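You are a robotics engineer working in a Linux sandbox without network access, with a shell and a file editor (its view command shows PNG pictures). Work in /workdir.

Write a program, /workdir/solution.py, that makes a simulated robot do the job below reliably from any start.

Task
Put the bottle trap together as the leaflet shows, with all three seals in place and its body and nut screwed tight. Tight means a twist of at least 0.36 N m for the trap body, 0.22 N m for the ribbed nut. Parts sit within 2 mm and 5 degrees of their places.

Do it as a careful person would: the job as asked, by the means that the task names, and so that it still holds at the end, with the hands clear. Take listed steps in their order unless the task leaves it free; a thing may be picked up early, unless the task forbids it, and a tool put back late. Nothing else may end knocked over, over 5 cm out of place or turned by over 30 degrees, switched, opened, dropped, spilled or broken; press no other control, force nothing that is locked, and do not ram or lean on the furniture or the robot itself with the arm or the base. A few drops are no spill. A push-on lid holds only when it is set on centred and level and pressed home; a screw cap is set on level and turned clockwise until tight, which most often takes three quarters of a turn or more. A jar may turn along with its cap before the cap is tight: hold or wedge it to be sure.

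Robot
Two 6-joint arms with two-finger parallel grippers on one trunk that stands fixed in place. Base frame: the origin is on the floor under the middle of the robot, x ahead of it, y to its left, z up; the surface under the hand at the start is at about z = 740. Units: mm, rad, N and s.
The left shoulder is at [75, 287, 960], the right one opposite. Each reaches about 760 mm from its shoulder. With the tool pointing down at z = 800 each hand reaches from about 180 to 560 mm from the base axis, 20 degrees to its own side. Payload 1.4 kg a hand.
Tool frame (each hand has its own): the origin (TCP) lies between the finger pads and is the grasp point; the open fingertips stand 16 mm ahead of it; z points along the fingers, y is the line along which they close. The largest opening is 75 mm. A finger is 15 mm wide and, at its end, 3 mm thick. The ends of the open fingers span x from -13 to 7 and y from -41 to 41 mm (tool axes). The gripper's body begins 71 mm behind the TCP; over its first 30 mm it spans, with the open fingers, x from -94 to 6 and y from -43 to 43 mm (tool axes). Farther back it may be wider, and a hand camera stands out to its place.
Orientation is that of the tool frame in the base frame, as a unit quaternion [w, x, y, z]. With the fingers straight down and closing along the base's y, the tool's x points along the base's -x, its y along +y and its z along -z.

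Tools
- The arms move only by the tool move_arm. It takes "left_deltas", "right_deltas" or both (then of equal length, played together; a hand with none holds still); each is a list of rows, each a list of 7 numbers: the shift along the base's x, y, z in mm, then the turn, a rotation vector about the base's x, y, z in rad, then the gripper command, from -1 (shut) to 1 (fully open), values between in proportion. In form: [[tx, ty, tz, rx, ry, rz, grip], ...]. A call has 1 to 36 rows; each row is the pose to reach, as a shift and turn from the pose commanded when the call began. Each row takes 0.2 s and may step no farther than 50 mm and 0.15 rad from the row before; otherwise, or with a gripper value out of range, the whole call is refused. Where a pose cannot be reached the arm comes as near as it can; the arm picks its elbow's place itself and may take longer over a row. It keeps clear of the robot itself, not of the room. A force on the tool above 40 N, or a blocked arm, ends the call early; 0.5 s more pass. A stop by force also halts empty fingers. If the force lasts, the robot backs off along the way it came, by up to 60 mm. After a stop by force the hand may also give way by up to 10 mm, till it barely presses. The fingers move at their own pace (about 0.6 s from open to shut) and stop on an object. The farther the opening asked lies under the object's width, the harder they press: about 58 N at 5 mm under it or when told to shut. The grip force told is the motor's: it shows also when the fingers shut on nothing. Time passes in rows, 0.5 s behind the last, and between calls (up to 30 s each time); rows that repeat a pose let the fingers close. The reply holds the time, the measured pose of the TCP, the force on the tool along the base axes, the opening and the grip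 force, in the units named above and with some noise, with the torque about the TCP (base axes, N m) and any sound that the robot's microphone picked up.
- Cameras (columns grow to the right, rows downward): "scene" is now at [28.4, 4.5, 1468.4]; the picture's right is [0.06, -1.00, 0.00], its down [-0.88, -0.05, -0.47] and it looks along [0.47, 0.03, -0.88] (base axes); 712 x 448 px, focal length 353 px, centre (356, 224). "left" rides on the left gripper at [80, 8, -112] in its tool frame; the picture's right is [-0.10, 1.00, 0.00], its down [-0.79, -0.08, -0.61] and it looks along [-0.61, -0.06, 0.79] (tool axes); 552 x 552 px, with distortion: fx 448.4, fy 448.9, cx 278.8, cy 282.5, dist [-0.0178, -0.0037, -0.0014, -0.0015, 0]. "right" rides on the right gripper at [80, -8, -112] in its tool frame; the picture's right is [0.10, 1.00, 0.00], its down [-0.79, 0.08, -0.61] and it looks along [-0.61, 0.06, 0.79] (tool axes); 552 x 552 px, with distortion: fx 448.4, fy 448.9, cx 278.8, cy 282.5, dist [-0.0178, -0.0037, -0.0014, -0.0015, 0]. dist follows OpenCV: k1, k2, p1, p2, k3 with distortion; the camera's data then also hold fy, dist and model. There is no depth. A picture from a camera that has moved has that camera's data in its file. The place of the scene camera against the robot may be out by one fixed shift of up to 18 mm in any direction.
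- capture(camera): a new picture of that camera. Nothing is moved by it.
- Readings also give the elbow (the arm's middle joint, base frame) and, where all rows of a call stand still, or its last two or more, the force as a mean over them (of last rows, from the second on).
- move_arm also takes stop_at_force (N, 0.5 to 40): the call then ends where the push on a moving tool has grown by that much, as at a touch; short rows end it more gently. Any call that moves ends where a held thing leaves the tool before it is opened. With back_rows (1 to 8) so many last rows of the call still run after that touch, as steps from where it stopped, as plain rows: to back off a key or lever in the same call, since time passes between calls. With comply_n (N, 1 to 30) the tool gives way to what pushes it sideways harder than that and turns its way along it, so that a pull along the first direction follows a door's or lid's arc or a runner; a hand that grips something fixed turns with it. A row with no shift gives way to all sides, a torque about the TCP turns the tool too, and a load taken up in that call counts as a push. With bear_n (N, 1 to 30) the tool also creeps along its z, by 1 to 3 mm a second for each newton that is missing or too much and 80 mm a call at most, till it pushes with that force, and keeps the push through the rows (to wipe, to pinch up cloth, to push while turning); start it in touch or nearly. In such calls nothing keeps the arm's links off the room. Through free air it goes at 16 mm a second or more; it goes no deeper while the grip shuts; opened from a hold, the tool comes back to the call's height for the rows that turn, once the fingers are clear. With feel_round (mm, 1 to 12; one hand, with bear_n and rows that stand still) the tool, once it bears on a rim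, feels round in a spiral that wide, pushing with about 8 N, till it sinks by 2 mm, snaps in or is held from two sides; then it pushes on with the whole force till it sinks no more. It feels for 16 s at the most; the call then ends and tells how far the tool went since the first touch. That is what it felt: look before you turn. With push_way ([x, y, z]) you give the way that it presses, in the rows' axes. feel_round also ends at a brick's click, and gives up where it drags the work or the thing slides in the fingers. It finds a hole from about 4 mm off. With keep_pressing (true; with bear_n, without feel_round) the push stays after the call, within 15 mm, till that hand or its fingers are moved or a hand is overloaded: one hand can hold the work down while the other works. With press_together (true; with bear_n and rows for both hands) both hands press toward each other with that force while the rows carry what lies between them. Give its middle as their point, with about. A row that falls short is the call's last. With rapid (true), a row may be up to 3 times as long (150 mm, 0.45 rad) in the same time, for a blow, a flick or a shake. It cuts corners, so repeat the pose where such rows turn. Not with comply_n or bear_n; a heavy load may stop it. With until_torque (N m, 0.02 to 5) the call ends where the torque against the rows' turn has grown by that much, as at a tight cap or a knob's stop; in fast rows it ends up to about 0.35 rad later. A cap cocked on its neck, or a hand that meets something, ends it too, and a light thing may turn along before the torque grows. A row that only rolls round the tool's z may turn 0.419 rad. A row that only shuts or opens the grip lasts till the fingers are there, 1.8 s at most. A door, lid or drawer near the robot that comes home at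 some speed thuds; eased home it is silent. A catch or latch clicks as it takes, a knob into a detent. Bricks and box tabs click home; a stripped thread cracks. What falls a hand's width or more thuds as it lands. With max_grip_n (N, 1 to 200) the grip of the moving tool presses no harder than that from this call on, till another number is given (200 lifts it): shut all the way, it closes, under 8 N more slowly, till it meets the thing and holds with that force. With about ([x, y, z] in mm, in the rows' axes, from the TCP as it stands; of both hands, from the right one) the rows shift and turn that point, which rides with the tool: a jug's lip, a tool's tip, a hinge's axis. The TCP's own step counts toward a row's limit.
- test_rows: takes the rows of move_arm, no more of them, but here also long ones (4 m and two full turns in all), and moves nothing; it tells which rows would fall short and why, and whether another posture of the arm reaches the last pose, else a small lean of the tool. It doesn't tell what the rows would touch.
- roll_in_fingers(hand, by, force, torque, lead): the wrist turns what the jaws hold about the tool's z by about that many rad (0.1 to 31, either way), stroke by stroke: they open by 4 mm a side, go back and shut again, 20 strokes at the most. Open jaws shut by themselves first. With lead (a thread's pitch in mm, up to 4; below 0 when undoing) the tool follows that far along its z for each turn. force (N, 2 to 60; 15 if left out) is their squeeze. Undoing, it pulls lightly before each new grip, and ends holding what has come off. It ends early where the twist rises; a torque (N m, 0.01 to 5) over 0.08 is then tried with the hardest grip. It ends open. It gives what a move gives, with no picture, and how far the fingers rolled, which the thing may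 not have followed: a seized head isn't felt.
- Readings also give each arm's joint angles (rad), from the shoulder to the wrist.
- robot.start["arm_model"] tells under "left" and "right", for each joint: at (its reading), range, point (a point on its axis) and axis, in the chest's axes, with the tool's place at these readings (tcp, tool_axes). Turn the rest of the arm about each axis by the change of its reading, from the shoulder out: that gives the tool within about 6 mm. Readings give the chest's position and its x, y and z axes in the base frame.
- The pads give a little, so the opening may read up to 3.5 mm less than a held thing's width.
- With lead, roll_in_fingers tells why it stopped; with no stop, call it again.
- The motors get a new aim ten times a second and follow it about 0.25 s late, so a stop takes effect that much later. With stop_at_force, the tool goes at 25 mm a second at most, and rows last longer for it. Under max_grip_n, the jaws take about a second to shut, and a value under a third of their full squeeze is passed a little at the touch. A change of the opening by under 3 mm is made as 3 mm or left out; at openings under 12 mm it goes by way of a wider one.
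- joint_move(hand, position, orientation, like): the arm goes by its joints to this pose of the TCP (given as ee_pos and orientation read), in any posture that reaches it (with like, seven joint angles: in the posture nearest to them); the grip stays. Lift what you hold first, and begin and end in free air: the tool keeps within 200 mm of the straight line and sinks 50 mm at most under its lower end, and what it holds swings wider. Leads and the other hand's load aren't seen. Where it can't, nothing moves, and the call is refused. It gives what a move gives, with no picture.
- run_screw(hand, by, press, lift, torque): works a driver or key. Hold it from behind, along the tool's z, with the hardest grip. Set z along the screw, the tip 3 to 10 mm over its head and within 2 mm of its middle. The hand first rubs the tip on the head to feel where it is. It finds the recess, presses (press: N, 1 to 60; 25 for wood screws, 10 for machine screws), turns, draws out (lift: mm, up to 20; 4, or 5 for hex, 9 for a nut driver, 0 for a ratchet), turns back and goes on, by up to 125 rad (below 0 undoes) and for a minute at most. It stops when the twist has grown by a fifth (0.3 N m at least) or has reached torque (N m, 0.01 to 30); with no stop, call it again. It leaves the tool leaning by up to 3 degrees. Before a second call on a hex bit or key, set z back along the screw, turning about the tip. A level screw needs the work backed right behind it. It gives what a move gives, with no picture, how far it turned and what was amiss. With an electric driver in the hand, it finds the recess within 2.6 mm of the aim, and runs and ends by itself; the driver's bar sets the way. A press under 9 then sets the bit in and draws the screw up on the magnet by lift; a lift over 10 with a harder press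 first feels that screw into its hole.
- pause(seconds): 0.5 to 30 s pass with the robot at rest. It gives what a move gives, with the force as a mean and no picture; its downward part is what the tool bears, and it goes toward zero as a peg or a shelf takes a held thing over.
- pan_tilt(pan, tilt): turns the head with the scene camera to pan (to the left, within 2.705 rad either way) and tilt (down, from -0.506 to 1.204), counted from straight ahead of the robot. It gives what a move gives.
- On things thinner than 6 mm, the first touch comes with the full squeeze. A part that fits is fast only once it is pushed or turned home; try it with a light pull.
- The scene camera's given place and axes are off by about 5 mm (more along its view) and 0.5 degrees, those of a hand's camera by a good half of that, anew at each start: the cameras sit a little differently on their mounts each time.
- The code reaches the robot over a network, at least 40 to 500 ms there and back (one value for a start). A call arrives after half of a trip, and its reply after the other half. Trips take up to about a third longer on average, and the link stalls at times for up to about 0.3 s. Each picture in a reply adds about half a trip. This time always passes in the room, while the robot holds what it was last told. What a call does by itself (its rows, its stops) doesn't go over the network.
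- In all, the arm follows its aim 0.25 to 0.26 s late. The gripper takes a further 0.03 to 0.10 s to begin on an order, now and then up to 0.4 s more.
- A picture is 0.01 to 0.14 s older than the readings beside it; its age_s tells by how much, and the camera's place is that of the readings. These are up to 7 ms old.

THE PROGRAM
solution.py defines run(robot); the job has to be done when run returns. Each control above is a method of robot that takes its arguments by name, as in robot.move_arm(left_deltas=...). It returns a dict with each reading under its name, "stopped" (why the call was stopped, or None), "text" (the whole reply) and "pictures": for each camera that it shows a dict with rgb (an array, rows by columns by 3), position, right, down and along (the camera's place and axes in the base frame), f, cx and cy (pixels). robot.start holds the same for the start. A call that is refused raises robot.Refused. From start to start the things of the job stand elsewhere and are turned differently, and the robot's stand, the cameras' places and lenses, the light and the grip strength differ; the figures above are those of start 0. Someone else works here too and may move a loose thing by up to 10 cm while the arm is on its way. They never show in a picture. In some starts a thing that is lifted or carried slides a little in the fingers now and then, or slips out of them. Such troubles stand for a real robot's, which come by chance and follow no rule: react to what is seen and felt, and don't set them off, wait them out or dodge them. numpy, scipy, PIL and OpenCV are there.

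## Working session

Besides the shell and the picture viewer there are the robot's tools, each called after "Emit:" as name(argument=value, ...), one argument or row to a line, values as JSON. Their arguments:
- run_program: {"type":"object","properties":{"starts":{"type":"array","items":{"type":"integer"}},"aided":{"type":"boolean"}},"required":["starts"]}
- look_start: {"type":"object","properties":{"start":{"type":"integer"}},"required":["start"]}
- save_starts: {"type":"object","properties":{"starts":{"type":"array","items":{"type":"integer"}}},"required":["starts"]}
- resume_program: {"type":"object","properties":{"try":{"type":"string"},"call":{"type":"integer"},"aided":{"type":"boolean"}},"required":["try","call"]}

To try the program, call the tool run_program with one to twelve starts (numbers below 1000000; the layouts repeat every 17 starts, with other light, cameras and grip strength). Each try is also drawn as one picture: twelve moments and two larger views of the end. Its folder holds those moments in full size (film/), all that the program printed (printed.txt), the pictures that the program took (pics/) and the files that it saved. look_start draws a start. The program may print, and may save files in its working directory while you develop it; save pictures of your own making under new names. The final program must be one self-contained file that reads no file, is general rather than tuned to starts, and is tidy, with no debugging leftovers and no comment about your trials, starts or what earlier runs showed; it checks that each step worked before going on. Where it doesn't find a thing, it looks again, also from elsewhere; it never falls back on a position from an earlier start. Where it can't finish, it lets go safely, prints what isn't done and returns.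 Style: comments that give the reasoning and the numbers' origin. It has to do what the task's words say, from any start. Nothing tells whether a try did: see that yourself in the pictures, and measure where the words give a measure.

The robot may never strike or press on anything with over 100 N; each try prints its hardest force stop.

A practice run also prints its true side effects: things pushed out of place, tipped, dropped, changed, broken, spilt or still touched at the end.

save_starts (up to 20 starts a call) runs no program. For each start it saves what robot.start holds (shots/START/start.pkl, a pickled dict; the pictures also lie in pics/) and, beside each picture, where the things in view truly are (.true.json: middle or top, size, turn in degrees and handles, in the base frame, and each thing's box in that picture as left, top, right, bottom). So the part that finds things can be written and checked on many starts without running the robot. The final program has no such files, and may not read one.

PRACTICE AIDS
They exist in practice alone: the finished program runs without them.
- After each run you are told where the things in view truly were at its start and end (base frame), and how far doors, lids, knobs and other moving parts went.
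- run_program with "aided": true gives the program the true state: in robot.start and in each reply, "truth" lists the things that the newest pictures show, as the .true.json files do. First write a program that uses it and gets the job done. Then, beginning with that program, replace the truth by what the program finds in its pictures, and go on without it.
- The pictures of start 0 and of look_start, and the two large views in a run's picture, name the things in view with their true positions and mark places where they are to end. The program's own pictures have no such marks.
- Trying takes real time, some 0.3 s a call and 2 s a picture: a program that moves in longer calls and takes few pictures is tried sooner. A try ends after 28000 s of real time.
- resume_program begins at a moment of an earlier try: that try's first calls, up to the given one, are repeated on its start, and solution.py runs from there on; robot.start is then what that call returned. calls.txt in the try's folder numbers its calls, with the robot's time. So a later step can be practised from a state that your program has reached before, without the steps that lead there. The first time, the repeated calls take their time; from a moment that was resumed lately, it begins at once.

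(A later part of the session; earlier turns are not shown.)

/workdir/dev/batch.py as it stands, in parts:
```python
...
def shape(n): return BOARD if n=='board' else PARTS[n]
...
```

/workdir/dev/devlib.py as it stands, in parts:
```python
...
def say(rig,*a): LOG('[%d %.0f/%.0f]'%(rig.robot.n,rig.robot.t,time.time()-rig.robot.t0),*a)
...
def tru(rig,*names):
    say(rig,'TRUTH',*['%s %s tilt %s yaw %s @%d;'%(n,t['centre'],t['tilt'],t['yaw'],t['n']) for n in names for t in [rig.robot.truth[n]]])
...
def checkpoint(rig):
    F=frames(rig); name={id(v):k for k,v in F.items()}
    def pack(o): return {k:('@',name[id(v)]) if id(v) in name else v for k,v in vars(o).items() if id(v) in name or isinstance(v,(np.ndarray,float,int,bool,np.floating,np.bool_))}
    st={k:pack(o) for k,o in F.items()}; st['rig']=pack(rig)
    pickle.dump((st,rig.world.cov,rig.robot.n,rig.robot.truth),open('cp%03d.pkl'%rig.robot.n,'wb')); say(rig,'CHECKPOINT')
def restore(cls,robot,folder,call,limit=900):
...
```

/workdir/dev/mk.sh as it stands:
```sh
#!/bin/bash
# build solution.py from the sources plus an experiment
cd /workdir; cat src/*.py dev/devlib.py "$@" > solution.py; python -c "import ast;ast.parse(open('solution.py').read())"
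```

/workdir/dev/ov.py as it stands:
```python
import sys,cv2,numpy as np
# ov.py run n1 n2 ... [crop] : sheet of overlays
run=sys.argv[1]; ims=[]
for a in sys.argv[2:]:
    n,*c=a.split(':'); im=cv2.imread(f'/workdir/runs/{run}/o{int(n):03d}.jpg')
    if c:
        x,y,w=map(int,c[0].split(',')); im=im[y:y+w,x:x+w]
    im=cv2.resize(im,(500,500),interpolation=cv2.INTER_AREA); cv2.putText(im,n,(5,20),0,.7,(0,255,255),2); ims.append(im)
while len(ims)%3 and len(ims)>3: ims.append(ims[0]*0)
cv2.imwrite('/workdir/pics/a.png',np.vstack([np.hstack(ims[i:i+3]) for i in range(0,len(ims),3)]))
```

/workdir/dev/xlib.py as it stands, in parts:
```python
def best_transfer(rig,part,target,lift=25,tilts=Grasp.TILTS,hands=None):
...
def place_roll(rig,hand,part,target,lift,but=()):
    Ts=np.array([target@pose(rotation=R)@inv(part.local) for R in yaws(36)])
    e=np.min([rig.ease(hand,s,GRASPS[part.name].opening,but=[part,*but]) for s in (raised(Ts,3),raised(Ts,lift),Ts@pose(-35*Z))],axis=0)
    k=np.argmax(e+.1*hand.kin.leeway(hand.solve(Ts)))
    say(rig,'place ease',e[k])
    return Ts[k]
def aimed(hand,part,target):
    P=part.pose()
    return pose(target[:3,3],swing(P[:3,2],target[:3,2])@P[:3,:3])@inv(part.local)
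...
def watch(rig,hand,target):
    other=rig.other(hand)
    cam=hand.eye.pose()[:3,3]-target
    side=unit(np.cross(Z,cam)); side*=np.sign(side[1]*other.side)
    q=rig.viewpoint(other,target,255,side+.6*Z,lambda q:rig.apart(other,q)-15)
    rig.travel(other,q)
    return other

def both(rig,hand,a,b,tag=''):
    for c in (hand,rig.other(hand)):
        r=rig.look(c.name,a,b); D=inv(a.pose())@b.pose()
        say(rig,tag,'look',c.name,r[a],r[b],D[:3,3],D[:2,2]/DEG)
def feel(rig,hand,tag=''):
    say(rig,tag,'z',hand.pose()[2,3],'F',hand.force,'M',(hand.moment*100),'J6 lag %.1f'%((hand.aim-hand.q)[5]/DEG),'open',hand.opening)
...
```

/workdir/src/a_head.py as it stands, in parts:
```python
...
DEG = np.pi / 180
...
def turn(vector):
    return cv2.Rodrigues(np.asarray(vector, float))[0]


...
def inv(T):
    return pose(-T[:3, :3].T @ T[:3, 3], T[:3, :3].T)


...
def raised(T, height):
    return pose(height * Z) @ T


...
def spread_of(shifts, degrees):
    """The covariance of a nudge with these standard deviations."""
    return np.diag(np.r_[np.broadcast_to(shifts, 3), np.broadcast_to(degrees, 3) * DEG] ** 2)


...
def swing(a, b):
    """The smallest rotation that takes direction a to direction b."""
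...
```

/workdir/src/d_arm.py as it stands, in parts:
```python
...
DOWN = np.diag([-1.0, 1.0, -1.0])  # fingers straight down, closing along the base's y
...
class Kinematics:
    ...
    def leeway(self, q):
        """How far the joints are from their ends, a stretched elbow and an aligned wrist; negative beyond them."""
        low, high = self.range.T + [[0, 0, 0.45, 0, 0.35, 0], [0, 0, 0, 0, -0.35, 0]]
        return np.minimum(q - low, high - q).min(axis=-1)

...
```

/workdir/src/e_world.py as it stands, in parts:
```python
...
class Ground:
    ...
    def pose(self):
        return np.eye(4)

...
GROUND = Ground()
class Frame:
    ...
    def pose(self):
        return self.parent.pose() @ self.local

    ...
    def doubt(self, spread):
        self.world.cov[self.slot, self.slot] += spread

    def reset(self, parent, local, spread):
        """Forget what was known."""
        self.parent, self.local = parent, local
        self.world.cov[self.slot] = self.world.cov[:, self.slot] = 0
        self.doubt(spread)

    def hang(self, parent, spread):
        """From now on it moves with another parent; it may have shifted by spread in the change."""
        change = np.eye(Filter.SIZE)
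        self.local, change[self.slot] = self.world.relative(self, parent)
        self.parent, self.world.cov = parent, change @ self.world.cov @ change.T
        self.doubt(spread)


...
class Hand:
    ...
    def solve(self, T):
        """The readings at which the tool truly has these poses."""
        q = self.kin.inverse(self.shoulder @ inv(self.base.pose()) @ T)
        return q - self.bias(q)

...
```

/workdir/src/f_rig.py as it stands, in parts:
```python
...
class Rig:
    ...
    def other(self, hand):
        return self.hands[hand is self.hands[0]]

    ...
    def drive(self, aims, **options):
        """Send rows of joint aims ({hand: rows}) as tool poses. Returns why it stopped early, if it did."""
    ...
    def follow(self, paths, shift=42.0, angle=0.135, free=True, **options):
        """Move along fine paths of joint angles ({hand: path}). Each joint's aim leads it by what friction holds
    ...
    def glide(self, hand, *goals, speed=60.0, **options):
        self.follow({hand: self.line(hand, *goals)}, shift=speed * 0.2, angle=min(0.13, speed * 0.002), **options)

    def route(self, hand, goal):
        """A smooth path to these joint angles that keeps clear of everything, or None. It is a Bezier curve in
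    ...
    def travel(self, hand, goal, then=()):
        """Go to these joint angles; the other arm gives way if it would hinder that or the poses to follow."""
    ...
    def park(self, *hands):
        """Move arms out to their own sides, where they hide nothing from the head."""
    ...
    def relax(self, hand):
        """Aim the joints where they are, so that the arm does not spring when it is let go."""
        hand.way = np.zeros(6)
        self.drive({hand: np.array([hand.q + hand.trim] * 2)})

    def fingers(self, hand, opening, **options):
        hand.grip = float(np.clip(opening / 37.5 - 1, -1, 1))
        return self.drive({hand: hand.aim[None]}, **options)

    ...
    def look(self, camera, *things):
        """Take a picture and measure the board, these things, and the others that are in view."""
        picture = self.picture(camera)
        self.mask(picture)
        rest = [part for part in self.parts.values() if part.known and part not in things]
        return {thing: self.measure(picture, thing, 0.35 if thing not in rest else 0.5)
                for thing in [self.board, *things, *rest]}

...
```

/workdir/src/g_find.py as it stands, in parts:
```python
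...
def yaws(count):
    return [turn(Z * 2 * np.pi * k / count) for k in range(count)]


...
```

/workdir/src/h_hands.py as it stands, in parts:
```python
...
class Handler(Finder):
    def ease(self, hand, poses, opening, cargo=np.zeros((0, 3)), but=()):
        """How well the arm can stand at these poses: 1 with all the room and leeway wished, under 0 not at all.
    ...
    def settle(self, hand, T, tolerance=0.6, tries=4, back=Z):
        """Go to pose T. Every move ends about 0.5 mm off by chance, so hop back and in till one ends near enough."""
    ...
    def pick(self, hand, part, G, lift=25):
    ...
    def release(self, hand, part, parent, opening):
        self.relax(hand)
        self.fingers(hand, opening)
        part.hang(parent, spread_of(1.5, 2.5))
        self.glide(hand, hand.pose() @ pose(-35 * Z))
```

```bash
cd /workdir; cat >> dev/xlib.py <<'E'
ROLLS=np.array([pose(rotation=R) for R in yaws(24)])
SIDE=pose(-8*Z,turn(Y*np.pi/2)@DOWN)@pose(-9*Z)
if SIDE[2,0]<0: SIDE=pose(-8*Z,turn(-Y*np.pi/2)@DOWN)@pose(-9*Z)
def station(rig,A,height):
    B=rig.other(A); s=A.side
    Cs=np.array([pose((x,-s*y,z),turn(Z*s*az*DEG)@turn(Y*lean*DEG)) for x in (340,380,420) for y in (0,40,80) for z in (900,940,980) for lean in (50,65) for az in (105,120,135)])
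    TA=Cs[:,None]@ROLLS@pose(height*Z,DOWN); TB=Cs[:,None]@ROLLS@SIDE
    ea=np.sort(np.minimum(A.kin.leeway(A.solve(TA)),rig.ease(A,TA,70)),axis=1)[:,-13]
    eb=np.minimum(np.minimum(B.kin.leeway(B.solve(TB)),rig.ease(B,TB,75)),B.kin.leeway(B.solve(TB@pose(-70*Z))))
    sc=np.minimum(ea,eb.max(axis=1)); k=sc.argmax(); j=eb[k].argmax()
    say(rig,'station',sc[k],Cs[k][:3,3],Cs[k][:3,2])
    return Cs[k]@ROLLS[j]
def roll_rows(hand,axis,T,angles):
    return hand.solve(np.array([axis@pose(rotation=turn(-Z*b))@inv(axis)@T for b in angles]))
def torque(rig,axis):
    return np.array([h.moment@axis[:3,2] for h in rig.hands])*100
E
cat > dev/x6.py <<'E'
def run(robot):
    rig=restore(Handler,robot,'017_start13',124,200)
    try:
        P=rig.parts; cup,seal,body=P['cup'],P['seal'],P['body']; A,B=rig.hands
        rig.relax(A)
        D=inv(cup.pose())@body.pose(); D=pose(64.3*Z,swing(D[:3,2],Z)@D[:3,:3])
        cup.reset(body,inv(D),spread_of(.5,1))
        rig.glide(A,raised(A.pose(),15))
        say(rig,rig.look(A.name,cup,body)[cup]); tru(rig,'cup','body')
        C=station(rig,A,114)
        # start of a stroke
        TA=C@ROLLS@pose((inv(cup.pose())@A.pose())[2,3]*Z,DOWN); q=A.solve(TA); ok=A.kin.leeway(q)>.1
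        k=np.argmin(np.where(ok,q[:,5],9)); say(rig,'J6',q[:,5]/DEG,ok)
        if (A.solve(C@ROLLS[k-1]@pose(114*Z,DOWN))-q[k])[5]<0: k=np.argmax(np.where(ok,q[:,5],-9))
        rig.travel(A,q[k])
        TB=lambda:pose(cup.pose()[:3,3],swing(C[:3,2],cup.pose()[:3,2])@C[:3,:3])@SIDE
        B.grip=1
        goal=B.solve(TB()@pose(-70*Z)); rig.follow({B:rig.route(B,goal)})
        for s in (35,0):
            both(rig,B,cup,body)
            rig.settle(B,TB()@pose(-s*Z),2 if s else 1,back=-TB()[:3,2])
        both(rig,B,cup,body); checkpoint(rig)
        rig.fingers(B,0,max_grip_n=200); feel(rig,A,'A'); feel(rig,B,'B')
        cup.hang(B,spread_of(1,1.5)); body.doubt(spread_of(1,1.5))
        both(rig,B,cup,body); tru(rig,'cup','body'); checkpoint(rig)
        axis=body.pose(); T0=A.pose(); a=0
        while True:
            q=roll_rows(A,axis,T0,a+np.array([.1,.2,.3,.4,.4,.4])); a+=.4
            if A.kin.leeway(q[-1])<0: break
            st=rig.drive({A:q+A.trim},until_torque=.3)
            say(rig,'a %.0f'%(a/DEG),st,'tq',torque(rig,axis),'lag %.1f'%((A.aim-A.q)[5]/DEG),'FA',A.force,'FB',B.force,'gap',(inv(cup.pose())@body.pose())[:3,3])
            if st: break
        body.doubt(spread_of(1,1.5));both(rig,B,cup,body); tru(rig,'cup','body')
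        checkpoint(rig)
    except Exception:
        print(traceback.format_exc()[-900:])
E
dev/mk.sh dev/xlib.py dev/x6.py
```

```text
(no output)
```

Emit:
resume_program(
  try="017_start13",
  call=124,
  aided=true,
)

```text
start 13: the program ran to its end; ended at 252 s after 31 calls; force stops 0; side effects: trap cup is still touched; trap body is still touched; picture: runs/018_start13/film.png
truly, at the start (base frame, mm): trap cup middle [397.0, 102.0, 777.0], turned -68.0 degrees; cup seal middle [403.0, 213.0, 761.0], turned -92.0 degrees; dip tube middle [543.0, 111.0, 798.0], turned 164.0 degrees; cone washer middle [396.0, -7.0, 763.0], turned -92.0 degrees; inlet pipe middle [576.0, -29.0, 791.0], turned 153.0 degrees; flat washer middle [393.0, -97.0, 761.0], turned -92.0 degrees; trap body middle [564.0, 287.0, 776.0], turned -40.0 degrees; ribbed nut middle [496.0, 45.0, 759.0], turned 168.0 degrees; trap parts board middle [450.0, 96.0, 752.0], turned -92.0 degrees
truly, at the end (base frame, mm): trap cup middle [420.0, -76.0, 925.0], turned 34.0 degrees; cup seal middle [409.0, -65.0, 932.0], turned 144.0 degrees; dip tube middle [543.0, 111.0, 798.0], turned 164.0 degrees; cone washer middle [396.0, -7.0, 763.0], turned -92.0 degrees; inlet pipe middle [576.0, -29.0, 791.0], turned 153.0 degrees; flat washer middle [393.0, -97.0, 761.0], turned -92.0 degrees; trap body middle [383.0, -27.0, 945.0], turned 73.0 degrees; ribbed nut middle [496.0, 45.0, 759.0], turned 168.0 degrees; trap parts board middle [450.0, 96.0, 752.0], turned -92.0 degrees; trap leaflet middle [776.0, 120.0, 873.0], turned -96.0 degrees
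```

```bash
cd /workdir; cat runs/018_start13/log.txt; ls runs/018_start13; python dev/ov.py 018_start13 $(ls runs/018_start13/o*.jpg | sed 's/.*o\([0-9]*\).jpg/\1/' | awk 'NR==2||NR==3||NR==6||NR==8||NR==10||NR==11')
```

```text
[127 201/15] None
[127 201/15] TRUTH cup [360.0, 322.0, 790.0] tilt 1 yaw -148.0 @127; body [352.0, 332.0, 854.0] tilt 1 yaw 131.0 @127;
[127 201/15] station 0.53 [420. -80. 940.] [-0.6  0.6  0.4]
[127 201/15] J6 [ -29.8  -15.7   -1.7   12.4   26.5   40.7   55.1   69.7   84.6   99.7  115.1  130.7  146.6  162.6 -181.3 -165.2 -149.2 -133.4 -117.9 -102.6  -87.6  -72.8  -58.3  -44. ] [ True  True  True  True  True  True  True  True  True  True False False False False False False False False False  True  True  True  True  True]
[130 212/60]  look right 0.74 0.48 [ 1.  -1.3 64.3] [ 1.  -1.1]
[131 212/64]  look left None 0.51 [-0.5 -0.4 64.4] [ 0.6 -0.8]
[132 216/74] settle [-0.5  0.  -0.2]
[133 216/77]  look right 0.65 0.52 [-0.5 -0.6 64.4] [ 0.6 -1. ]
[134 216/81]  look left None 0.5 [-0.6 -0.4 64.4] [ 0.5 -0.9]
[135 219/90] settle [-0.3 -0.9  0.7]
[136 221/96] settle [-0.3  0.9 -1.2]
[137 223/102] settle [-1.1  0.1 -0.3]
[138 224/108] settle [ 0.4  1.  -0.6]
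[140 226/114]  look right 0.63 0.42 [-0.5 -0.5 64.5] [ 0.5 -1.1]
[141 226/117]  look left None 0.5 [-0.6 -0.4 64.5] [ 0.5 -1.1]
[141 226/117] CHECKPOINT
[142 229/123] A z 974.02 F [ 0.1  0.4 -0.2] M [3. 7. 4.] J6 lag 0.4 open 43.4
[142 229/123] B z 928.37 F [-0.1 -0.   0.4] M [-2.  4. -4.] J6 lag -0.1 open 54.6
[143 229/125]  look right 0.53 0.41 [ 0.9 -1.3 64.4] [ 0.2 -1.6]
[144 229/128]  look left 0.48 0.5 [-0.4 -0.3 64.6] [ 0.2 -1.1]
[144 229/128] TRUTH cup [421.0, -78.0, 925.0] tilt 63 yaw 35.0 @144; body [381.0, -45.0, 965.0] tilt 63 yaw -75.0 @144;
[144 229/128] CHECKPOINT
[145 234/143] a 23 None tq [5.  1.2] lag -0.4 FA [ 0.2 -0.1 -1.1] FB [0.4 0.1 0.1] gap [-0.  -0.3 64.6]
[146 236/148] a 46 None tq [ 8.6 -5.3] lag -0.5 FA [ 0.7 -0.4 -1.5] FB [0.3 0.4 0.5] gap [ 0.5 -0.3 64.5]
[147 238/156] a 69 None tq [ 6.9 -3.3] lag -0.6 FA [-0.1  1.4 -1.5] FB [0.  0.2 0.6] gap [ 1.  -0.2 64.2]
[148 240/163] a 92 None tq [ 8.3 -6.9] lag -1.1 FA [ 0.6 -0.9 -2.4] FB [-0.1  0.2  0.4] gap [ 1.3 -0.4 64.2]
[149 242/171] a 115 None tq [ 9.3 -1.7] lag -0.9 FA [ 2.4 -1.8 -0.8] FB [-0.3  0.5  0.7] gap [ 1.9 -0.8 64.3]
[150 244/178] a 138 None tq [ 6.7 -7.3] lag -0.8 FA [ 1.6 -1.5  1.4] FB [0.5 0.6 0.4] gap [ 2.  -1.3 64.4]
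[151 246/186] a 160 None tq [ 9.2 -1.6] lag -1.2 FA [ 0.5 -0.3  0.6] FB [0.  0.5 0.3] gap [ 1.7 -1.5 64.2]
[152 248/194] a 183 None tq [ 5.1 -7.6] lag -0.9 FA [0.4 0.8 1.4] FB [-0.8  0.3  0. ] gap [ 1.3 -1.5 64.1]
[153 250/202] a 206 None tq [ 4.5 -9.7] lag -0.8 FA [ 1.2 -0.1 -0.4] FB [-0.3  0.8  0. ] gap [ 1.  -2.  64.3]
[154 250/205]  look right 0.52 0.67 [ 2.5 -1.6 62.2] [ 0.8 -1.5]
[155 250/209]  look left 0.61 0.53 [ 0.4 -1.1 62.6] [ 0.2 -0.9]
[155 250/209] TRUTH cup [420.0, -76.0, 925.0] tilt 63 yaw 34.0 @155; body [383.0, -27.0, 945.0] tilt 63 yaw 73.0 @155;
[155 250/209] CHECKPOINT
calls.txt
cp141.pkl
cp144.pkl
cp155.pkl
film
film.png
log.txt
looks.pkl
o127.jpg
o130.jpg
o131.jpg
o133.jpg
o134.jpg
o140.jpg
o141.jpg
o143.jpg
o144.jpg
o154.jpg
o155.jpg
pics
printed.txt
replies.pkl
solution.py
start.pkl
```

View /workdir/pics/a.png

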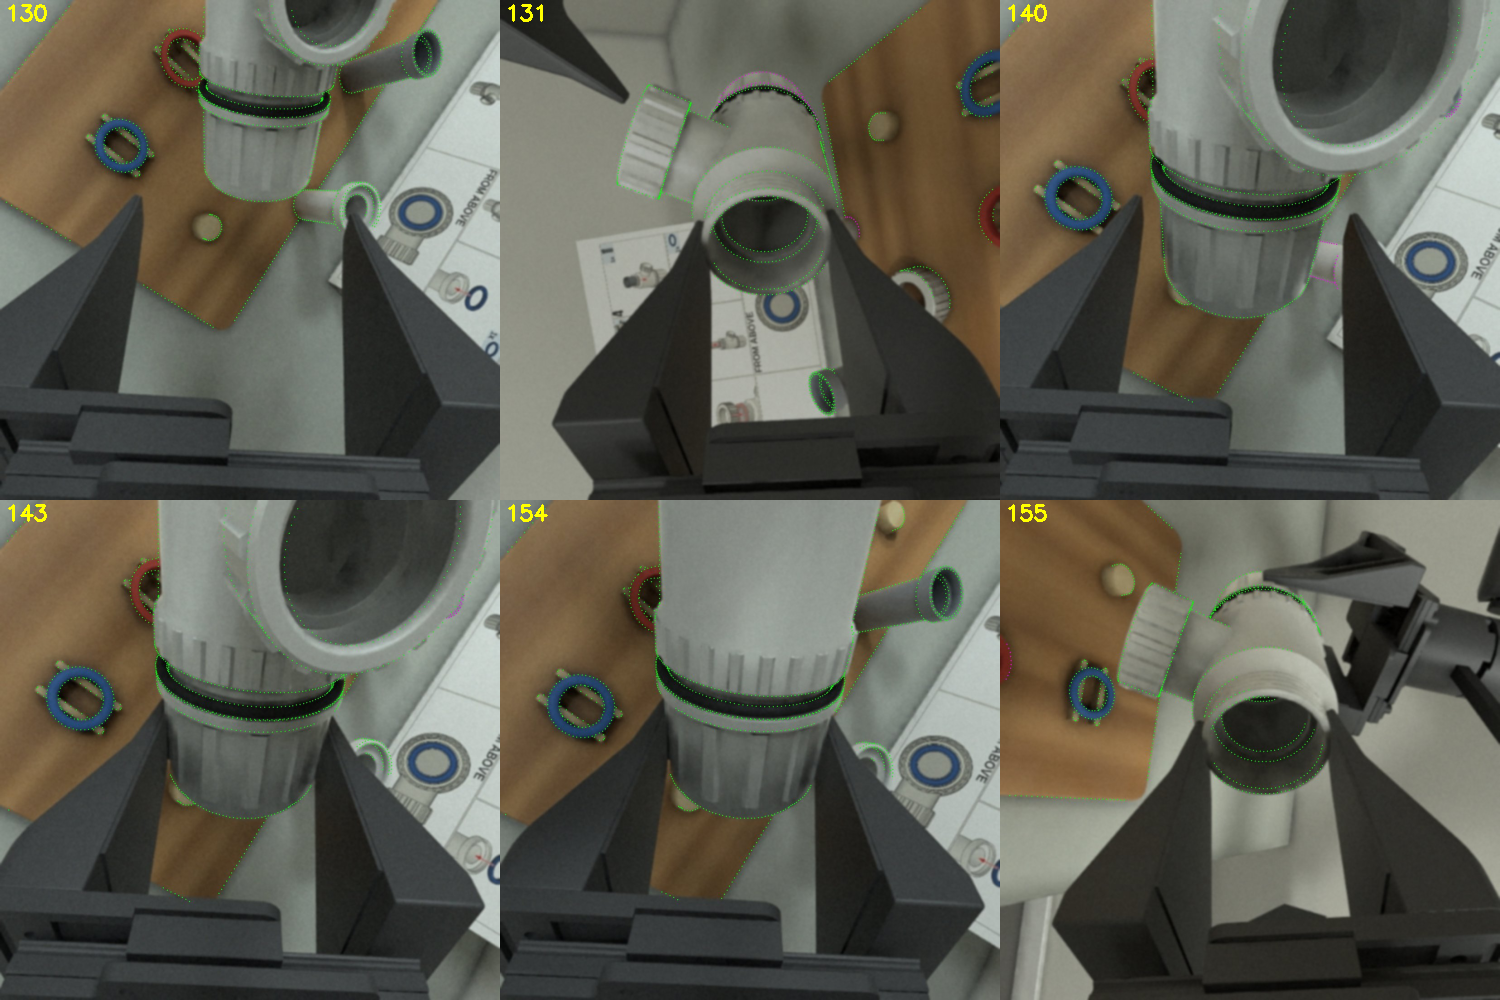

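```bash
cd /workdir; cat > dev/x7.py <<'E'
def run(robot):
    rig=restore(Handler,robot,'018_start13',155,260)
    try:
        P=rig.parts; cup,seal,body=P['cup'],P['seal'],P['body']; A,B=rig.hands
        D=inv(cup.pose())@body.pose(); D=pose(62.3*Z,swing(D[:3,2],Z)@D[:3,:3])
        for stroke in range(2):
            rig.relax(A); rig.fingers(A,64); body.hang(cup,spread_of(1,1.5))
            both(rig,B,cup,body)
            P0=body.pose(); T=A.pose(); T=pose(P0[:3,3]+P0[:3,2]*(28+7+9),swing(T[:3,2],-P0[:3,2])@T[:3,:3])
            q=roll_rows(A,P0,T,-np.arange(0,4.2,.05)); n=np.argmax(A.kin.leeway(q[10:])<.08)+10
            rig.follow({A:np.vstack([A.q,q[:n]])})
            rig.fingers(A,0,max_grip_n=200); body.hang(A,spread_of(1,1.5))
            both(rig,B,cup,body); tru(rig,'cup','body'); checkpoint(rig)
            axis=body.pose(); T0=A.pose(); a=0; tq=0
            while True:
                d=.3 if tq<12 else .08
                q=roll_rows(A,axis,T0,a+d*np.array([.33,.66,1,1,1])); a+=d
                if A.kin.leeway(q[-1])<0: break
                st=rig.drive({A:q+A.trim}); t=torque(rig,axis); tq=t[0]
                say(rig,'a %.0f'%(a/DEG),st,'tq',t,'lag %.1f'%((A.aim-A.q)[5]/DEG),'B',(B.aim-B.q)/DEG,'FA',A.force,'FB',B.force)
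                if st or tq>200: break
                if 45<tq<70 or rig.robot.n%5==0: body.doubt(spread_of(.5,1)); both(rig,B,cup,body); tru(rig,'cup','body'); checkpoint(rig)
            if st or tq>200: break
        both(rig,B,cup,body); tru(rig,'cup','body')
    except Exception:
        print(traceback.format_exc()[-900:])
E
dev/mk.sh dev/xlib.py dev/x7.py
```

```text
(no output)
```

Emit:
resume_program(
  try="018_start13",
  call=155,
  aided=true,
)

```text
start 13: the program ran to its end; ended at 370 s after 81 calls; force stops 0; side effects: trap cup is still touched; picture: runs/019_start13/film.png
truly, at the start (base frame, mm): trap cup middle [397.0, 102.0, 777.0], turned -68.0 degrees; cup seal middle [403.0, 213.0, 761.0], turned -92.0 degrees; dip tube middle [543.0, 111.0, 798.0], turned 164.0 degrees; cone washer middle [396.0, -7.0, 763.0], turned -92.0 degrees; inlet pipe middle [576.0, -29.0, 791.0], turned 153.0 degrees; flat washer middle [393.0, -97.0, 761.0], turned -92.0 degrees; trap body middle [564.0, 287.0, 776.0], turned -40.0 degrees; ribbed nut middle [496.0, 45.0, 759.0], turned 168.0 degrees; trap parts board middle [450.0, 96.0, 752.0], turned -92.0 degrees
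truly, at the end (base frame, mm): trap cup middle [429.0, -73.0, 927.0], turned 33.0 degrees; cup seal middle [418.0, -62.0, 934.0], turned 139.0 degrees; dip tube middle [543.0, 111.0, 798.0], turned 164.0 degrees; cone washer middle [396.0, -7.0, 763.0], turned -92.0 degrees; inlet pipe middle [576.0, -29.0, 791.0], turned 153.0 degrees; flat washer middle [393.0, -97.0, 761.0], turned -92.0 degrees; trap body middle [401.0, -25.0, 953.0], turned 45.0 degrees; ribbed nut middle [496.0, 45.0, 759.0], turned 168.0 degrees; trap parts board middle [450.0, 96.0, 752.0], turned -92.0 degrees; trap leaflet middle [776.0, 120.0, 873.0], turned -96.0 degrees
```

```bash
cd /workdir; cut -c1-170 runs/019_start13/log.txt
```

```text
[158 254/10]  look right 0.51 0.66 [ 1.3 -1.5 62.4] [ 0.  -1.6]
[159 254/14]  look left 0.57 0.52 [ 0.1 -1.2 62.6] [-0.1 -0.9]
[162 264/41]  look right 0.54 0.68 [ 1.2 -1.5 62.4] [ 0.1 -1.6]
[163 264/45]  look left None 0.55 [ 0.1 -1.  62.6] [-0.2 -0.9]
[163 264/45] TRUTH cup [420.0, -76.0, 924.0] tilt 63 yaw 34.0 @163; body [383.0, -28.0, 943.0] tilt 63 yaw 73.0 @163;
[163 264/45] CHECKPOINT
[164 268/52] a 17 None tq [ 8.3 -3.8] lag -0.9 B [-0.1  0.1 -0.   0.1 -0.2 -0.5] FA [-0.8  0.  -0.3] FB [ 0.  -0.1 -0.1]
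[165 270/57] a 34 None tq [ 5.  -7.9] lag -0.7 B [-0.1  0.1 -0.   0.1 -0.2 -0.6] FA [ 0.5 -1.6  0.1] FB [-0.8  0.7 -0.1]
[166 270/59]  look right 0.54 0.6 [ 1.2 -1.5 62.2] [-0.5 -1.6]
[167 270/63]  look left None 0.6 [-0.3 -0.9 62.4] [-0.2 -1.1]
[167 270/63] TRUTH cup [421.0, -77.0, 923.0] tilt 63 yaw 34.0 @167; body [389.0, -28.0, 948.0] tilt 63 yaw 53.0 @167;
[167 270/63] CHECKPOINT
[168 273/71] a 52 None tq [ 9.6 -7.9] lag -1.1 B [-0.1  0.1 -0.2  0.3 -0.1 -0.9] FA [ 0.4 -0.9 -0.2] FB [-0.5  1.2  0.1]
[169 275/78] a 69 None tq [ 7.  -5.7] lag -0.7 B [-0.1  0.2 -0.2  0.3 -0.2 -1.1] FA [ 0.7 -0.7  0.1] FB [-0.1  0.7  0.4]
[170 277/83] a 86 None tq [10.1 -6. ] lag -0.9 B [-0.1  0.1 -0.   0.1 -0.2 -1. ] FA [ 1.1 -0.6  0.3] FB [-0.8  0.9 -0. ]
[171 277/86]  look right 0.52 0.59 [-0.3 -1.3 62.9] [ 0.3 -1.4]
[172 277/90]  look left None 0.54 [-0.2 -1.1 62.8] [ 0.6 -1.2]
[172 277/90] TRUTH cup [420.0, -77.0, 923.0] tilt 64 yaw 34.0 @172; body [391.0, -32.0, 957.0] tilt 64 yaw 28.0 @172;
[172 277/90] CHECKPOINT
[173 280/95] a 103 None tq [ 9.3 -7.6] lag -0.7 B [-0.2  0.1 -0.   0.1 -0.2 -1. ] FA [0.  0.6 0.2] FB [-0.2  0.4 -0.2]
[174 282/98] a 120 None tq [ 7.3 -6.6] lag -0.8 B [-0.1  0.  -0.   0.1 -0.  -1. ] FA [-0.6  0.8  0.1] FB [-0.4  0.9  0.1]
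[175 283/101] a 138 None tq [ 9.6 -7.9] lag -1.0 B [-0.2 -0.   0.1 -0.1  0.2 -1.1] FA [ 0.6 -0.8  0.2] FB [-0.4  0.7  0.4]
[176 283/102]  look right 0.54 0.45 [-0.3 -1.2 62.5] [-0.3 -1.3]
[177 283/105]  look left 0.81 0.72 [ 1.  -1.4 62.3] [-0.7 -1.1]
[177 283/105] TRUTH cup [420.0, -76.0, 924.0] tilt 63 yaw 34.0 @177; body [386.0, -40.0, 964.0] tilt 63 yaw -38.0 @177;
[177 283/105] CHECKPOINT
[178 287/111] a 155 None tq [  6.8 -11.7] lag -0.9 B [-0.2  0.1 -0.1  0.1  0.3 -1.2] FA [0.1 1.4 0.6] FB [0.1 0.  0.2]
[179 288/116] a 172 None tq [  7.8 -10.5] lag -1.1 B [-0.2  0.1 -0.   0.   0.4 -1.2] FA [-0.1  0.7  0.7] FB [-0.5  0.2  0.1]
[180 290/120] a 189 None tq [ 6.2 -4.8] lag -0.8 B [-0.2  0.2 -0.3  0.3  0.2 -1.2] FA [0.5 0.7 1. ] FB [-0.2  0.5  0.2]
[181 290/122]  look right 0.58 0.46 [ 0.3 -0.3 61.8] [0.1 0.2]
[182 290/125]  look left None 0.55 [-0.4 -0.3 61.8] [ 0.3 -0.3]
[182 290/125] TRUTH cup [419.0, -75.0, 924.0] tilt 63 yaw 34.0 @182; body [377.0, -47.0, 960.0] tilt 63 yaw -113.0 @182;
[182 290/125] CHECKPOINT
[183 293/131] a 206 None tq [ 6.7 -5.8] lag -0.8 B [-0.2  0.1 -0.1  0.1  0.2 -1.2] FA [-0.7 -0.1  0.8] FB [-0.4  0.8 -0. ]
[184 295/137] a 223 None tq [  8.2 -10.6] lag -0.9 B [-0.2  0.1 -0.1  0.1  0.4 -1.2] FA [ 0.7 -0.9  0.5] FB [-0.4  0.4  0.1]
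[187 297/146]  look right 0.54 0.48 [ 1.8 -1.8 60.3] [-0.7 -1.8]
[188 297/150]  look left None 0.57 [-0.1 -0.9 60.6] [-0.4 -1.1]
[191 308/181]  look right 0.55 0.46 [-0.4  0.2 62.1] [-0.3  0.4]
[192 308/184]  look left None 0.49 [-0.5  0.3 62.1] [-0.2 -0.2]
[192 308/184] TRUTH cup [419.0, -75.0, 923.0] tilt 63 yaw 34.0 @192; body [372.0, -47.0, 952.0] tilt 63 yaw -131.0 @192;
[192 308/184] CHECKPOINT
[193 312/192] a 17 None tq [ 8.3 -4.2] lag -0.4 B [-0.1 -0.  -0.1  0.2  0.1 -0.6] FA [-0.9  0.2 -2.4] FB [-0.6  0.1  0.2]
[194 314/199] a 34 None tq [ 5.5 -4.5] lag -0.4 B [-0.1 -0.  -0.1  0.2  0.1 -0.7] FA [-0.8 -0.5 -2.1] FB [-0.1  0.3  0. ]
[195 315/205] a 52 None tq [ 7.5 -7.5] lag -0.5 B [-0.1 -0.  -0.   0.1  0.2 -0.9] FA [ 0.9  0.9 -2.5] FB [-0.2  0.4  0. ]
[196 315/207]  look right 0.54 0.57 [ 0.3 -0.5 60.9] [-1.  -0.4]
[197 315/211]  look left None 0.48 [-0.5 -0.1 61. ] [-0.7 -0.7]
[197 315/211] TRUTH cup [420.0, -76.0, 923.0] tilt 63 yaw 34.0 @197; body [372.0, -42.0, 943.0] tilt 63 yaw -158.0 @197;
[197 315/211] CHECKPOINT
[198 319/218] a 69 None tq [ 4.9 -4.4] lag -0.3 B [-0.1 -0.  -0.1  0.2  0.2 -0.9] FA [-0.8  1.4 -2.5] FB [-0.4  0.4  0.1]
[199 320/223] a 86 None tq [ 7.2 -4.8] lag -0.6 B [-0.1 -0.  -0.1  0.2  0.3 -0.7] FA [ 1.   0.2 -2.1] FB [-0.5  0.1 -0. ]
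[200 322/227] a 103 None tq [ 6.  -6.9] lag -0.5 B [-0.2 -0.1  0.   0.   0.4 -0.7] FA [-1.   2.  -2.8] FB [-0.2  0.1  0.2]
[201 322/229]  look right 0.54 0.66 [ 1.  -1.2 59.8] [-1.4 -1. ]
[202 322/232]  look left None 0.41 [ 0.3 -0.8 59.9] [-1.1 -0.9]
[202 322/232] TRUTH cup [419.0, -76.0, 923.0] tilt 63 yaw 35.0 @202; body [378.0, -33.0, 939.0] tilt 63 yaw 124.0 @202;
[202 322/232] CHECKPOINT
[203 325/240] a 120 None tq [12.  -6.9] lag -0.7 B [-0.2 -0.1  0.1 -0.1  0.4 -0.4] FA [-0.1  0.6 -1.2] FB [-0.8  0.5  0.2]
[204 327/246] a 125 None tq [12.6 -8.2] lag -0.8 B [-0.3  0.1 -0.3  0.3  0.5 -0.8] FA [-0.1 -0.1 -0.9] FB [-0.6  0.7  0. ]
[205 329/249] a 129 None tq [ 7.2 -8.7] lag -0.5 B [-0.3  0.1 -0.3  0.3  0.5 -0.8] FA [ 0.5  0.6 -0.4] FB [-0.7  0.6  0.2]
[206 329/251]  look right 0.52 0.63 [ 1.2 -1.3 59.5] [-1.4 -1.2]
[207 329/253]  look left None 0.41 [ 1.2 -1.3 59.5] [-1.1 -0.9]
[207 329/253] TRUTH cup [418.0, -75.0, 924.0] tilt 63 yaw 35.0 @207; body [381.0, -29.0, 941.0] tilt 63 yaw 83.0 @207;
[207 329/253] CHECKPOINT
[208 332/259] a 147 None tq [ 5.6 -8.9] lag -0.8 B [-0.3 -0.  -0.2  0.2  0.7 -0.7] FA [ 1.4 -0.1  0.2] FB [-0.7  0.4  0.1]
[209 334/263] a 164 None tq [ 9.2 -5.8] lag -1.2 B [-0.3 -0.1 -0.  -0.   0.7 -0.4] FA [ 0.7  0.7 -0.2] FB [-1.  -0.   0.5]
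[210 336/266] a 181 None tq [ 45.2 -30.7] lag -3.1 B [-0.3  0.  -0.1  0.6  0.6 -0.3] FA [1.5 0.3 1.2] FB [-1.1  0.4  0.3]
[211 336/268]  look right 0.55 0.59 [ 1.  -1.1 59.3] [-1.9 -0.7]
[212 336/271]  look left None 0.49 [ 0.2 -1.  59.4] [-1.3 -0.5]
[212 336/271] TRUTH cup [419.0, -74.0, 924.0] tilt 63 yaw 35.0 @212; body [389.0, -27.0, 950.0] tilt 63 yaw 51.0 @212;
[212 336/271] CHECKPOINT
[213 339/275] a 186 None tq [ 59.3 -51.4] lag -4.2 B [-0.3 -0.  -0.1  1.2  0.9 -0.2] FA [ 1.7 -2.1 -0.3] FB [-1.1  0.6  0. ]
[214 339/276]  look right 0.52 0.55 [ 0.9 -1.2 59.2] [-1.5 -1.4]
[215 339/278]  look left None 0.5 [ 0.4 -1.  59.3] [-1.  -0.8]
[215 339/278] TRUTH cup [421.0, -73.0, 925.0] tilt 63 yaw 35.0 @215; body [390.0, -27.0, 951.0] tilt 63 yaw 50.0 @215;
[215 339/278] CHECKPOINT
[216 343/282] a 190 None tq [ 75.7 -72.6] lag -5.1 B [-0.3  0.  -0.1  2.   1.4  0.1] FA [ 2.1 -1.1  0.3] FB [-1.1  0.3 -0.1]
[217 344/286] a 195 None tq [ 65.9 -59.1] lag -4.2 B [-0.3  0.  -0.1  2.2  1.4  0.1] FA [ 1.9 -0.8 -1.2] FB [-0.9  0.6 -0.1]
[218 344/288]  look right 0.55 0.41 [-0.3 -0.3 60.1] [-1.7 -0.2]
[219 344/290]  look left None 0.42 [-0.4 -0.4 60. ] [-1.2 -0.2]
[219 344/290] TRUTH cup [423.0, -72.0, 927.0] tilt 63 yaw 36.0 @219; body [392.0, -26.0, 953.0] tilt 63 yaw 49.0 @219;
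[219 344/290] CHECKPOINT
[220 348/295] a 199 None tq [ 76.8 -70.7] lag -5.3 B [-0.3  0.1 -0.2  2.8  1.4  0. ] FA [ 2.3 -1.7  0.7] FB [-1.2  0.7 -0.6]
[221 348/297]  look right 0.54 0.44 [-0.5  0.  60.3] [-1.5  0.2]
[222 348/300]  look left None 0.39 [-0.8 -0.1 60.2] [-0.7 -0.1]
[222 348/300] TRUTH cup [425.0, -71.0, 928.0] tilt 64 yaw 36.0 @222; body [394.0, -26.0, 954.0] tilt 64 yaw 49.0 @222;
[222 348/300] CHECKPOINT
[223 352/305] a 204 None tq [102.6 -85. ] lag -6.2 B [-0.3 -0.   0.   3.   1.6  0.2] FA [ 0.6  0.  -0.7] FB [-0.9  0.7 -0.9]
[224 354/310] a 209 None tq [ 108.9 -100. ] lag -7.2 B [-0.3  0.1 -0.   3.6  2.   0.2] FA [ 2.7 -1.2  0.5] FB [-1.3  0.8 -0.9]
[225 355/314] a 213 None tq [104.3 -97.5] lag -6.7 B [-0.2  0.1 -0.2  4.2  2.2  0.2] FA [ 0.3 -1.   0.8] FB [-1.2  0.8 -0.9]
[226 355/316]  look right 0.57 0.4 [-0.4  0.5 60.7] [-1.5  0.5]
[227 355/319]  look left None 0.0 [-1.1  0.9 60.8] [-1.5  0.4]
[227 355/319] TRUTH cup [429.0, -69.0, 931.0] tilt 65 yaw 36.0 @227; body [397.0, -24.0, 957.0] tilt 65 yaw 48.0 @227;
[227 355/319] CHECKPOINT
[228 359/324] a 218 None tq [ 66.1 -65.8] lag -4.3 B [-0.3  0.   0.1  3.5  1.8 -0. ] FA [ 0.5 -1.9 -1. ] FB [-0.5  1.1 -0.8]
[229 359/325]  look right 0.55 0.0 [-0.7  4.  60.9] [-1.4  0.6]
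[230 359/328]  look left None 0.0 [-0.9  4.4 60.8] [-1.4  0.4]
[230 359/328] TRUTH cup [428.0, -70.0, 930.0] tilt 64 yaw 36.0 @230; body [397.0, -25.0, 956.0] tilt 64 yaw 48.0 @230;
[230 359/328] CHECKPOINT
[231 363/333] a 222 None tq [ 74.2 -78.3] lag -5.1 B [-0.3  0.1  0.1  3.4  1.7 -0.1] FA [ 0.  -0.5  0.7] FB [-0.7  0.8 -0.9]
[232 365/338] a 227 None tq [ 25.4 -31.8] lag -1.6 B [-0.3  0.   0.   2.4  1.3 -0.7] FA [ 0.2 -1.8 -0.9] FB [ 0.5  1.1 -0.5]
[233 367/342] a 231 None tq [ 39.3 -41.6] lag -2.8 B [-0.2 -0.   0.1  2.3  1.3 -0.7] FA [ 0.3 -2.8  0.1] FB [-0.3  1.5 -0.3]
   TEXT 234 ['stopped in row 5 (left hand): the held thing left the tool; the commanded pose is now the measured one']
[234 369/346] a 236 stopped in row 5 (left hand): the held thing left the tool; the commanded pose is now the measured one tq [ 1.9 -5. ] lag 0.0 B [-0.2  0.1  0.1  2.6  
[235 369/348]  look right 0.0 0.39 [ 9.4 27.1 61.3] [-1.7  1.3]
[236 369/351]  look left 0.0 0.0 [ 8.3 27.4 61.4] [-1.7  1.3]
[236 369/351] TRUTH cup [429.0, -73.0, 927.0] tilt 64 yaw 33.0 @236; body [401.0, -25.0, 953.0] tilt 64 yaw 45.0 @236;
```

```bash
cd /workdir; cat >> dev/xlib.py <<'E'
def rel(a,b):
    D=inv(a.pose())@b.pose(); return np.r_[D[:3,3],D[:2,2]/DEG]
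def hover(rig,hand,part,base,heights,tol=.6):
    for h in heights:
        both(rig,hand,base,part)
        rig.settle(hand,aimed(hand,part,base.pose()@pose(h*Z)),tol if h==heights[-1] else 1.5)
    both(rig,hand,base,part)
def fetch(rig,part,base,h,lift=25,**kw):
    target=base.pose()@pose(h*Z)
    hand,G=best_transfer(rig,part,target,**kw)
    rig.pick(hand,part,G,lift); tru(rig,part.name)
    T=place_roll(rig,hand,part,target,25)
    rig.travel(hand,hand.solve(raised(T,20)),[T])
    watch(rig,hand,base.pose()[:3,3]+(h-part.shape.half)*Z)
    return hand
E
cat > dev/x8.py <<'E'
def run(robot):
    rig=restore(Handler,robot,'019_start13',215,330)
    try:
        P=rig.parts; cup,seal,body,tube=P['cup'],P['seal'],P['body'],P['tube']; A,B=rig.hands
        rig.relax(A); rig.relax(B); feel(rig,A); feel(rig,B)
        rig.fingers(B,75)
        cup.reset(body,pose(-59.5*Z),spread_of((.2,.2,.5),.3)); body.doubt(spread_of(1,1.5))
        rig.glide(B,B.pose()@pose(-70*Z))
        both(rig,B,cup,body)
        rig.park(B)
        target=pose((365,315,777+59.5))
        T=place_roll(rig,A,body,target,25,but=[cup,seal])
        rig.travel(A,A.solve(raised(T,25)),[T])
        rig.look(A.name,body)
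        for h in (5,0): rig.glide(A,raised(aimed(A,body,target),h-1.5),free=h>0); feel(rig,A)
        rig.release(A,body,GROUND,65)
        rig.look(A.name,body,cup); tru(rig,'cup','body'); say(rig,body.pose()[:3,3],body.pose()[:3,2]*57)
        checkpoint(rig)
        hand=fetch(rig,tube,body,41+48.4+3)
        hover(rig,hand,tube,body,(95,84,77))
        tru(rig,'body','tube'); checkpoint(rig)
        for h in (70,62,50,30,10,0):
            rig.glide(hand,aimed(hand,tube,body.pose()@pose(h*Z)),speed=30,free=False); feel(rig,hand,h); say(rig,rel(body,tube))
            if rel(body,tube)[2]>h+6: break
        body.doubt(spread_of((1,1,0),0)); tube.doubt(spread_of(1,1.5))
        both(rig,hand,body,tube); tru(rig,'body','tube'); checkpoint(rig)
    except Exception:
        print(traceback.format_exc()[-900:])
E
dev/mk.sh dev/xlib.py dev/x8.py
```

```text
(no output)
```

Emit:
resume_program(
  try="019_start13",
  call=215,
  aided=true,
)

```text
start 13: the program ran to its end; ended at 409 s after 47 calls; force stops 0; side effects: trap body is still touched; trap dip is still touched; picture: runs/020_start13/film.png
truly, at the start (base frame, mm): trap cup middle [397.0, 102.0, 777.0], turned -68.0 degrees; cup seal middle [403.0, 213.0, 761.0], turned -92.0 degrees; dip tube middle [543.0, 111.0, 798.0], turned 164.0 degrees; cone washer middle [396.0, -7.0, 763.0], turned -92.0 degrees; inlet pipe middle [576.0, -29.0, 791.0], turned 153.0 degrees; flat washer middle [393.0, -97.0, 761.0], turned -92.0 degrees; trap body middle [564.0, 287.0, 776.0], turned -40.0 degrees; ribbed nut middle [496.0, 45.0, 759.0], turned 168.0 degrees; trap parts board middle [450.0, 96.0, 752.0], turned -92.0 degrees
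truly, at the end (base frame, mm): trap cup middle [368.0, 309.0, 777.0], turned 50.0 degrees; cup seal middle [368.0, 309.0, 794.0], turned 167.0 degrees; dip tube middle [369.0, 308.0, 836.0], turned -179.0 degrees; cone washer middle [396.0, -7.0, 763.0], turned -92.0 degrees; inlet pipe middle [576.0, -29.0, 791.0], turned 153.0 degrees; flat washer middle [393.0, -97.0, 761.0], turned -92.0 degrees; trap body middle [371.0, 322.0, 837.0], turned 80.0 degrees; ribbed nut middle [496.0, 45.0, 759.0], turned 168.0 degrees; trap parts board middle [450.0, 96.0, 752.0], turned -92.0 degrees; trap leaflet middle [776.0, 120.0, 873.0], turned -96.0 degrees
```

```bash
cd /workdir; cut -c1-170 runs/020_start13/log.txt; ls runs/020_start13/o*.jpg | sed 's/.*o\([0-9]*\).jpg/\1/' | tr '\n' ' '
```

```text
[217 343/8]  z 971.04 F [ 0.7  0.3 -0.6] M [-11.   4.  -4.] J6 lag -0.4 open 43.8
[217 343/8]  z 928.38 F [-2.2  0.1 -0.4] M [ 7. -8. -2.] J6 lag -0.1 open 54.6
[220 346/21]  look right 0.58 0.63 [ 0.2  0.2 59.4] [0.2 0.1]
[221 346/26]  look left None 0.49 [ 0.3  0.2 59.4] [0.2 0.1]
[222 351/37] place ease 1.0
[225 357/58]  z 883.02 F [ 0.  -0.9 -1.3] M [2. 1. 4.] J6 lag -0.1 open 43.8
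[226 358/62]  z 880.4 F [ 1.1 -0.1  1.8] M [-1.  7.  1.] J6 lag -0.0 open 43.8
[230 363/73] TRUTH cup [368.0, 309.0, 777.0] tilt 0 yaw 50.0 @230; body [370.0, 322.0, 836.0] tilt 0 yaw 80.0 @230;
[230 363/73] [366.  314.3 837.6] [ 0.1 -0.5 57. ]
[230 363/73] CHECKPOINT
[230 363/73] plan tube 0.87 left -30.0
[232 367/80] look 0.47
[233 369/83] settle [-1.7  0.9  0.3]
[234 369/84] look 0.56
[235 372/88] settle [-0.1  0.1  0.6]
[236 373/91] gripped 36.8 26.7
[238 375/97] held 0.5 [-0.6 -0.4 -0.1 -0.5  0.6  0.1]
[238 375/97] TRUTH tube [541.0, 111.0, 818.0] tilt 1 yaw 164.0 @238;
[238 375/97] place ease 1.0
[241 383/118]  look left None 0.53 [ -0.3  -0.4 115.6] [-0.3  0.4]
[242 383/121]  look right 0.64 0.76 [  0.3  -0.6 116.7] [-0.3  0.2]
[243 386/125] settle [-0.3  0.4  1.3]
[244 386/127]  look left 0.64 0.55 [ 0.6  0.2 96.1] [-0.4 -0.2]
[245 386/130]  look right 0.68 0.71 [ 0.7  0.4 96.3] [-0.2 -0.3]
[246 389/135] settle [-0.5  1.3  0.7]
[247 389/137]  look left 0.62 0.51 [ 1.   0.8 84.6] [-0.1 -0.2]
[248 389/140]  look right 0.69 0.76 [ 1.1  0.9 84.9] [ 0.  -0.2]
[249 392/144] settle [0.3 0.9 1.5]
[250 394/149] settle [ 0.4 -0.2 -0.7]
[251 395/153] settle [ 0.8 -0.4  1.6]
[252 397/156] settle [-0.5 -0.  -0.5]
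[253 397/158]  look left 0.61 0.5 [ 0.4  0.6 76.4] [-0. -0.]
[254 397/161]  look right 0.67 0.77 [ 0.5  0.5 76.4] [ 0.1 -0.1]
[254 397/161] TRUTH body [370.0, 322.0, 836.0] tilt 0 yaw 80.0 @254; tube [368.0, 309.0, 912.0] tilt 1 yaw -179.0 @254;
[254 397/161] CHECKPOINT
[255 400/164] 70 z 964.74 F [0.5 1.6 0.3] M [-2.  0. -1.] J6 lag 0.2 open 36.8
[255 400/164] [ 0.2 -0.6 70.   0.1 -0. ]
[256 401/168] 62 z 956.53 F [ 0.8 -0.2 -0.1] M [0. 1. 3.] J6 lag 0.1 open 36.8
[256 401/168] [-0.3 -0.4 61.8  0.1 -0. ]
[257 403/172] 50 z 943.83 F [-0.6  0.5  1.6] M [0. 6. 0.] J6 lag -0.0 open 36.8
[257 403/172] [-0.9  0.2 49.1  0.1  0.1]
[258 405/179] 30 z 924.19 F [0.3 0.3 0.7] M [ 1. -1.  1.] J6 lag -0.1 open 36.8
[258 405/179] [-0.3  0.3 29.5  0.1  0. ]
[259 407/184] 10 z 903.44 F [-0.2 -0.3  1.2] M [1. 6. 0.] J6 lag -0.1 open 36.8
[259 407/184] [-0.7  0.3  8.8  0.1  0. ]
[260 408/190] 0 z 894.71 F [-0.7  0.8  1. ] M [ 0.  5. -3.] J6 lag -0.2 open 36.8
[260 408/190] [-0.8 -0.5 -0.   0.2 -0.3]
[261 408/193]  look left 0.62 0.48 [-0.5 -0.1  1.3] [-0.3  1.9]
[262 408/197]  look right 0.61 0.59 [-0.5 -0.7  0.5] [-0.  1.]
[262 408/197] TRUTH body [371.0, 322.0, 837.0] tilt 0 yaw 80.0 @262; tube [369.0, 308.0, 836.0] tilt 1 yaw -179.0 @262;
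[262 408/197] CHECKPOINT
220 221 224 230 232 234 238 241 242 244 245 247 248 253 254 261 262 
```

```bash
cd /workdir; python dev/ov.py 020_start13 234 238 253 254 261 262
cat > dev/x9.py <<'E'
def run(robot):
    rig=restore(Handler,robot,'020_start13',262,380)
    try:
        P=rig.parts; cup,seal,body,tube,cone=P['cup'],P['seal'],P['body'],P['tube'],P['cone']; A,B=rig.hands
        rig.release(A,tube,body,56); tube.doubt(spread_of((0,0,8),0)); body.doubt(spread_of((1,1,0),0))
        both(rig,A,body,tube); tru(rig,'body','tube'); checkpoint(rig)
        hand=fetch(rig,cone,body,41+3.8+2)
        hover(rig,hand,cone,body,(54,47))
        tru(rig,'body','cone'); checkpoint(rig)
        for h in (44,41):
            rig.glide(hand,aimed(hand,cone,body.pose()@pose(h*Z)),speed=30,free=False); feel(rig,hand,h); say(rig,rel(body,cone))
        both(rig,hand,body,cone); tru(rig,'body','cone'); checkpoint(rig)
        rig.release(hand,cone,body,12); body.doubt(spread_of((1,1,0),0))
        both(rig,hand,body,cone); tru(rig,'body','cone','tube'); checkpoint(rig)
    except Exception:
        print(traceback.format_exc()[-900:])
E
dev/mk.sh dev/xlib.py dev/x9.py
```

```text
(no output)
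```

Emit:
resume_program(
  try="020_start13",
  call=262,
  aided=true,
)

```text
start 13: the program ran to its end; ended at 465 s after 37 calls; force stops 0; side effects: none; picture: runs/021_start13/film.png
truly, at the start (base frame, mm): trap cup middle [397.0, 102.0, 777.0], turned -68.0 degrees; cup seal middle [403.0, 213.0, 761.0], turned -92.0 degrees; dip tube middle [543.0, 111.0, 798.0], turned 164.0 degrees; cone washer middle [396.0, -7.0, 763.0], turned -92.0 degrees; inlet pipe middle [576.0, -29.0, 791.0], turned 153.0 degrees; flat washer middle [393.0, -97.0, 761.0], turned -92.0 degrees; trap body middle [564.0, 287.0, 776.0], turned -40.0 degrees; ribbed nut middle [496.0, 45.0, 759.0], turned 168.0 degrees; trap parts board middle [450.0, 96.0, 752.0], turned -92.0 degrees
truly, at the end (base frame, mm): trap cup middle [368.0, 309.0, 777.0], turned 50.0 degrees; cup seal middle [368.0, 309.0, 794.0], turned 168.0 degrees; dip tube middle [368.0, 309.0, 825.0], turned -179.0 degrees; cone washer middle [368.0, 308.0, 877.0], turned 141.0 degrees; inlet pipe middle [576.0, -29.0, 791.0], turned 153.0 degrees; trap body middle [371.0, 322.0, 836.0], turned 80.0 degrees; ribbed nut middle [496.0, 45.0, 759.0], turned 168.0 degrees; trap parts board middle [450.0, 96.0, 752.0], turned -92.0 degrees; trap leaflet middle [776.0, 120.0, 873.0], turned -96.0 degrees
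```

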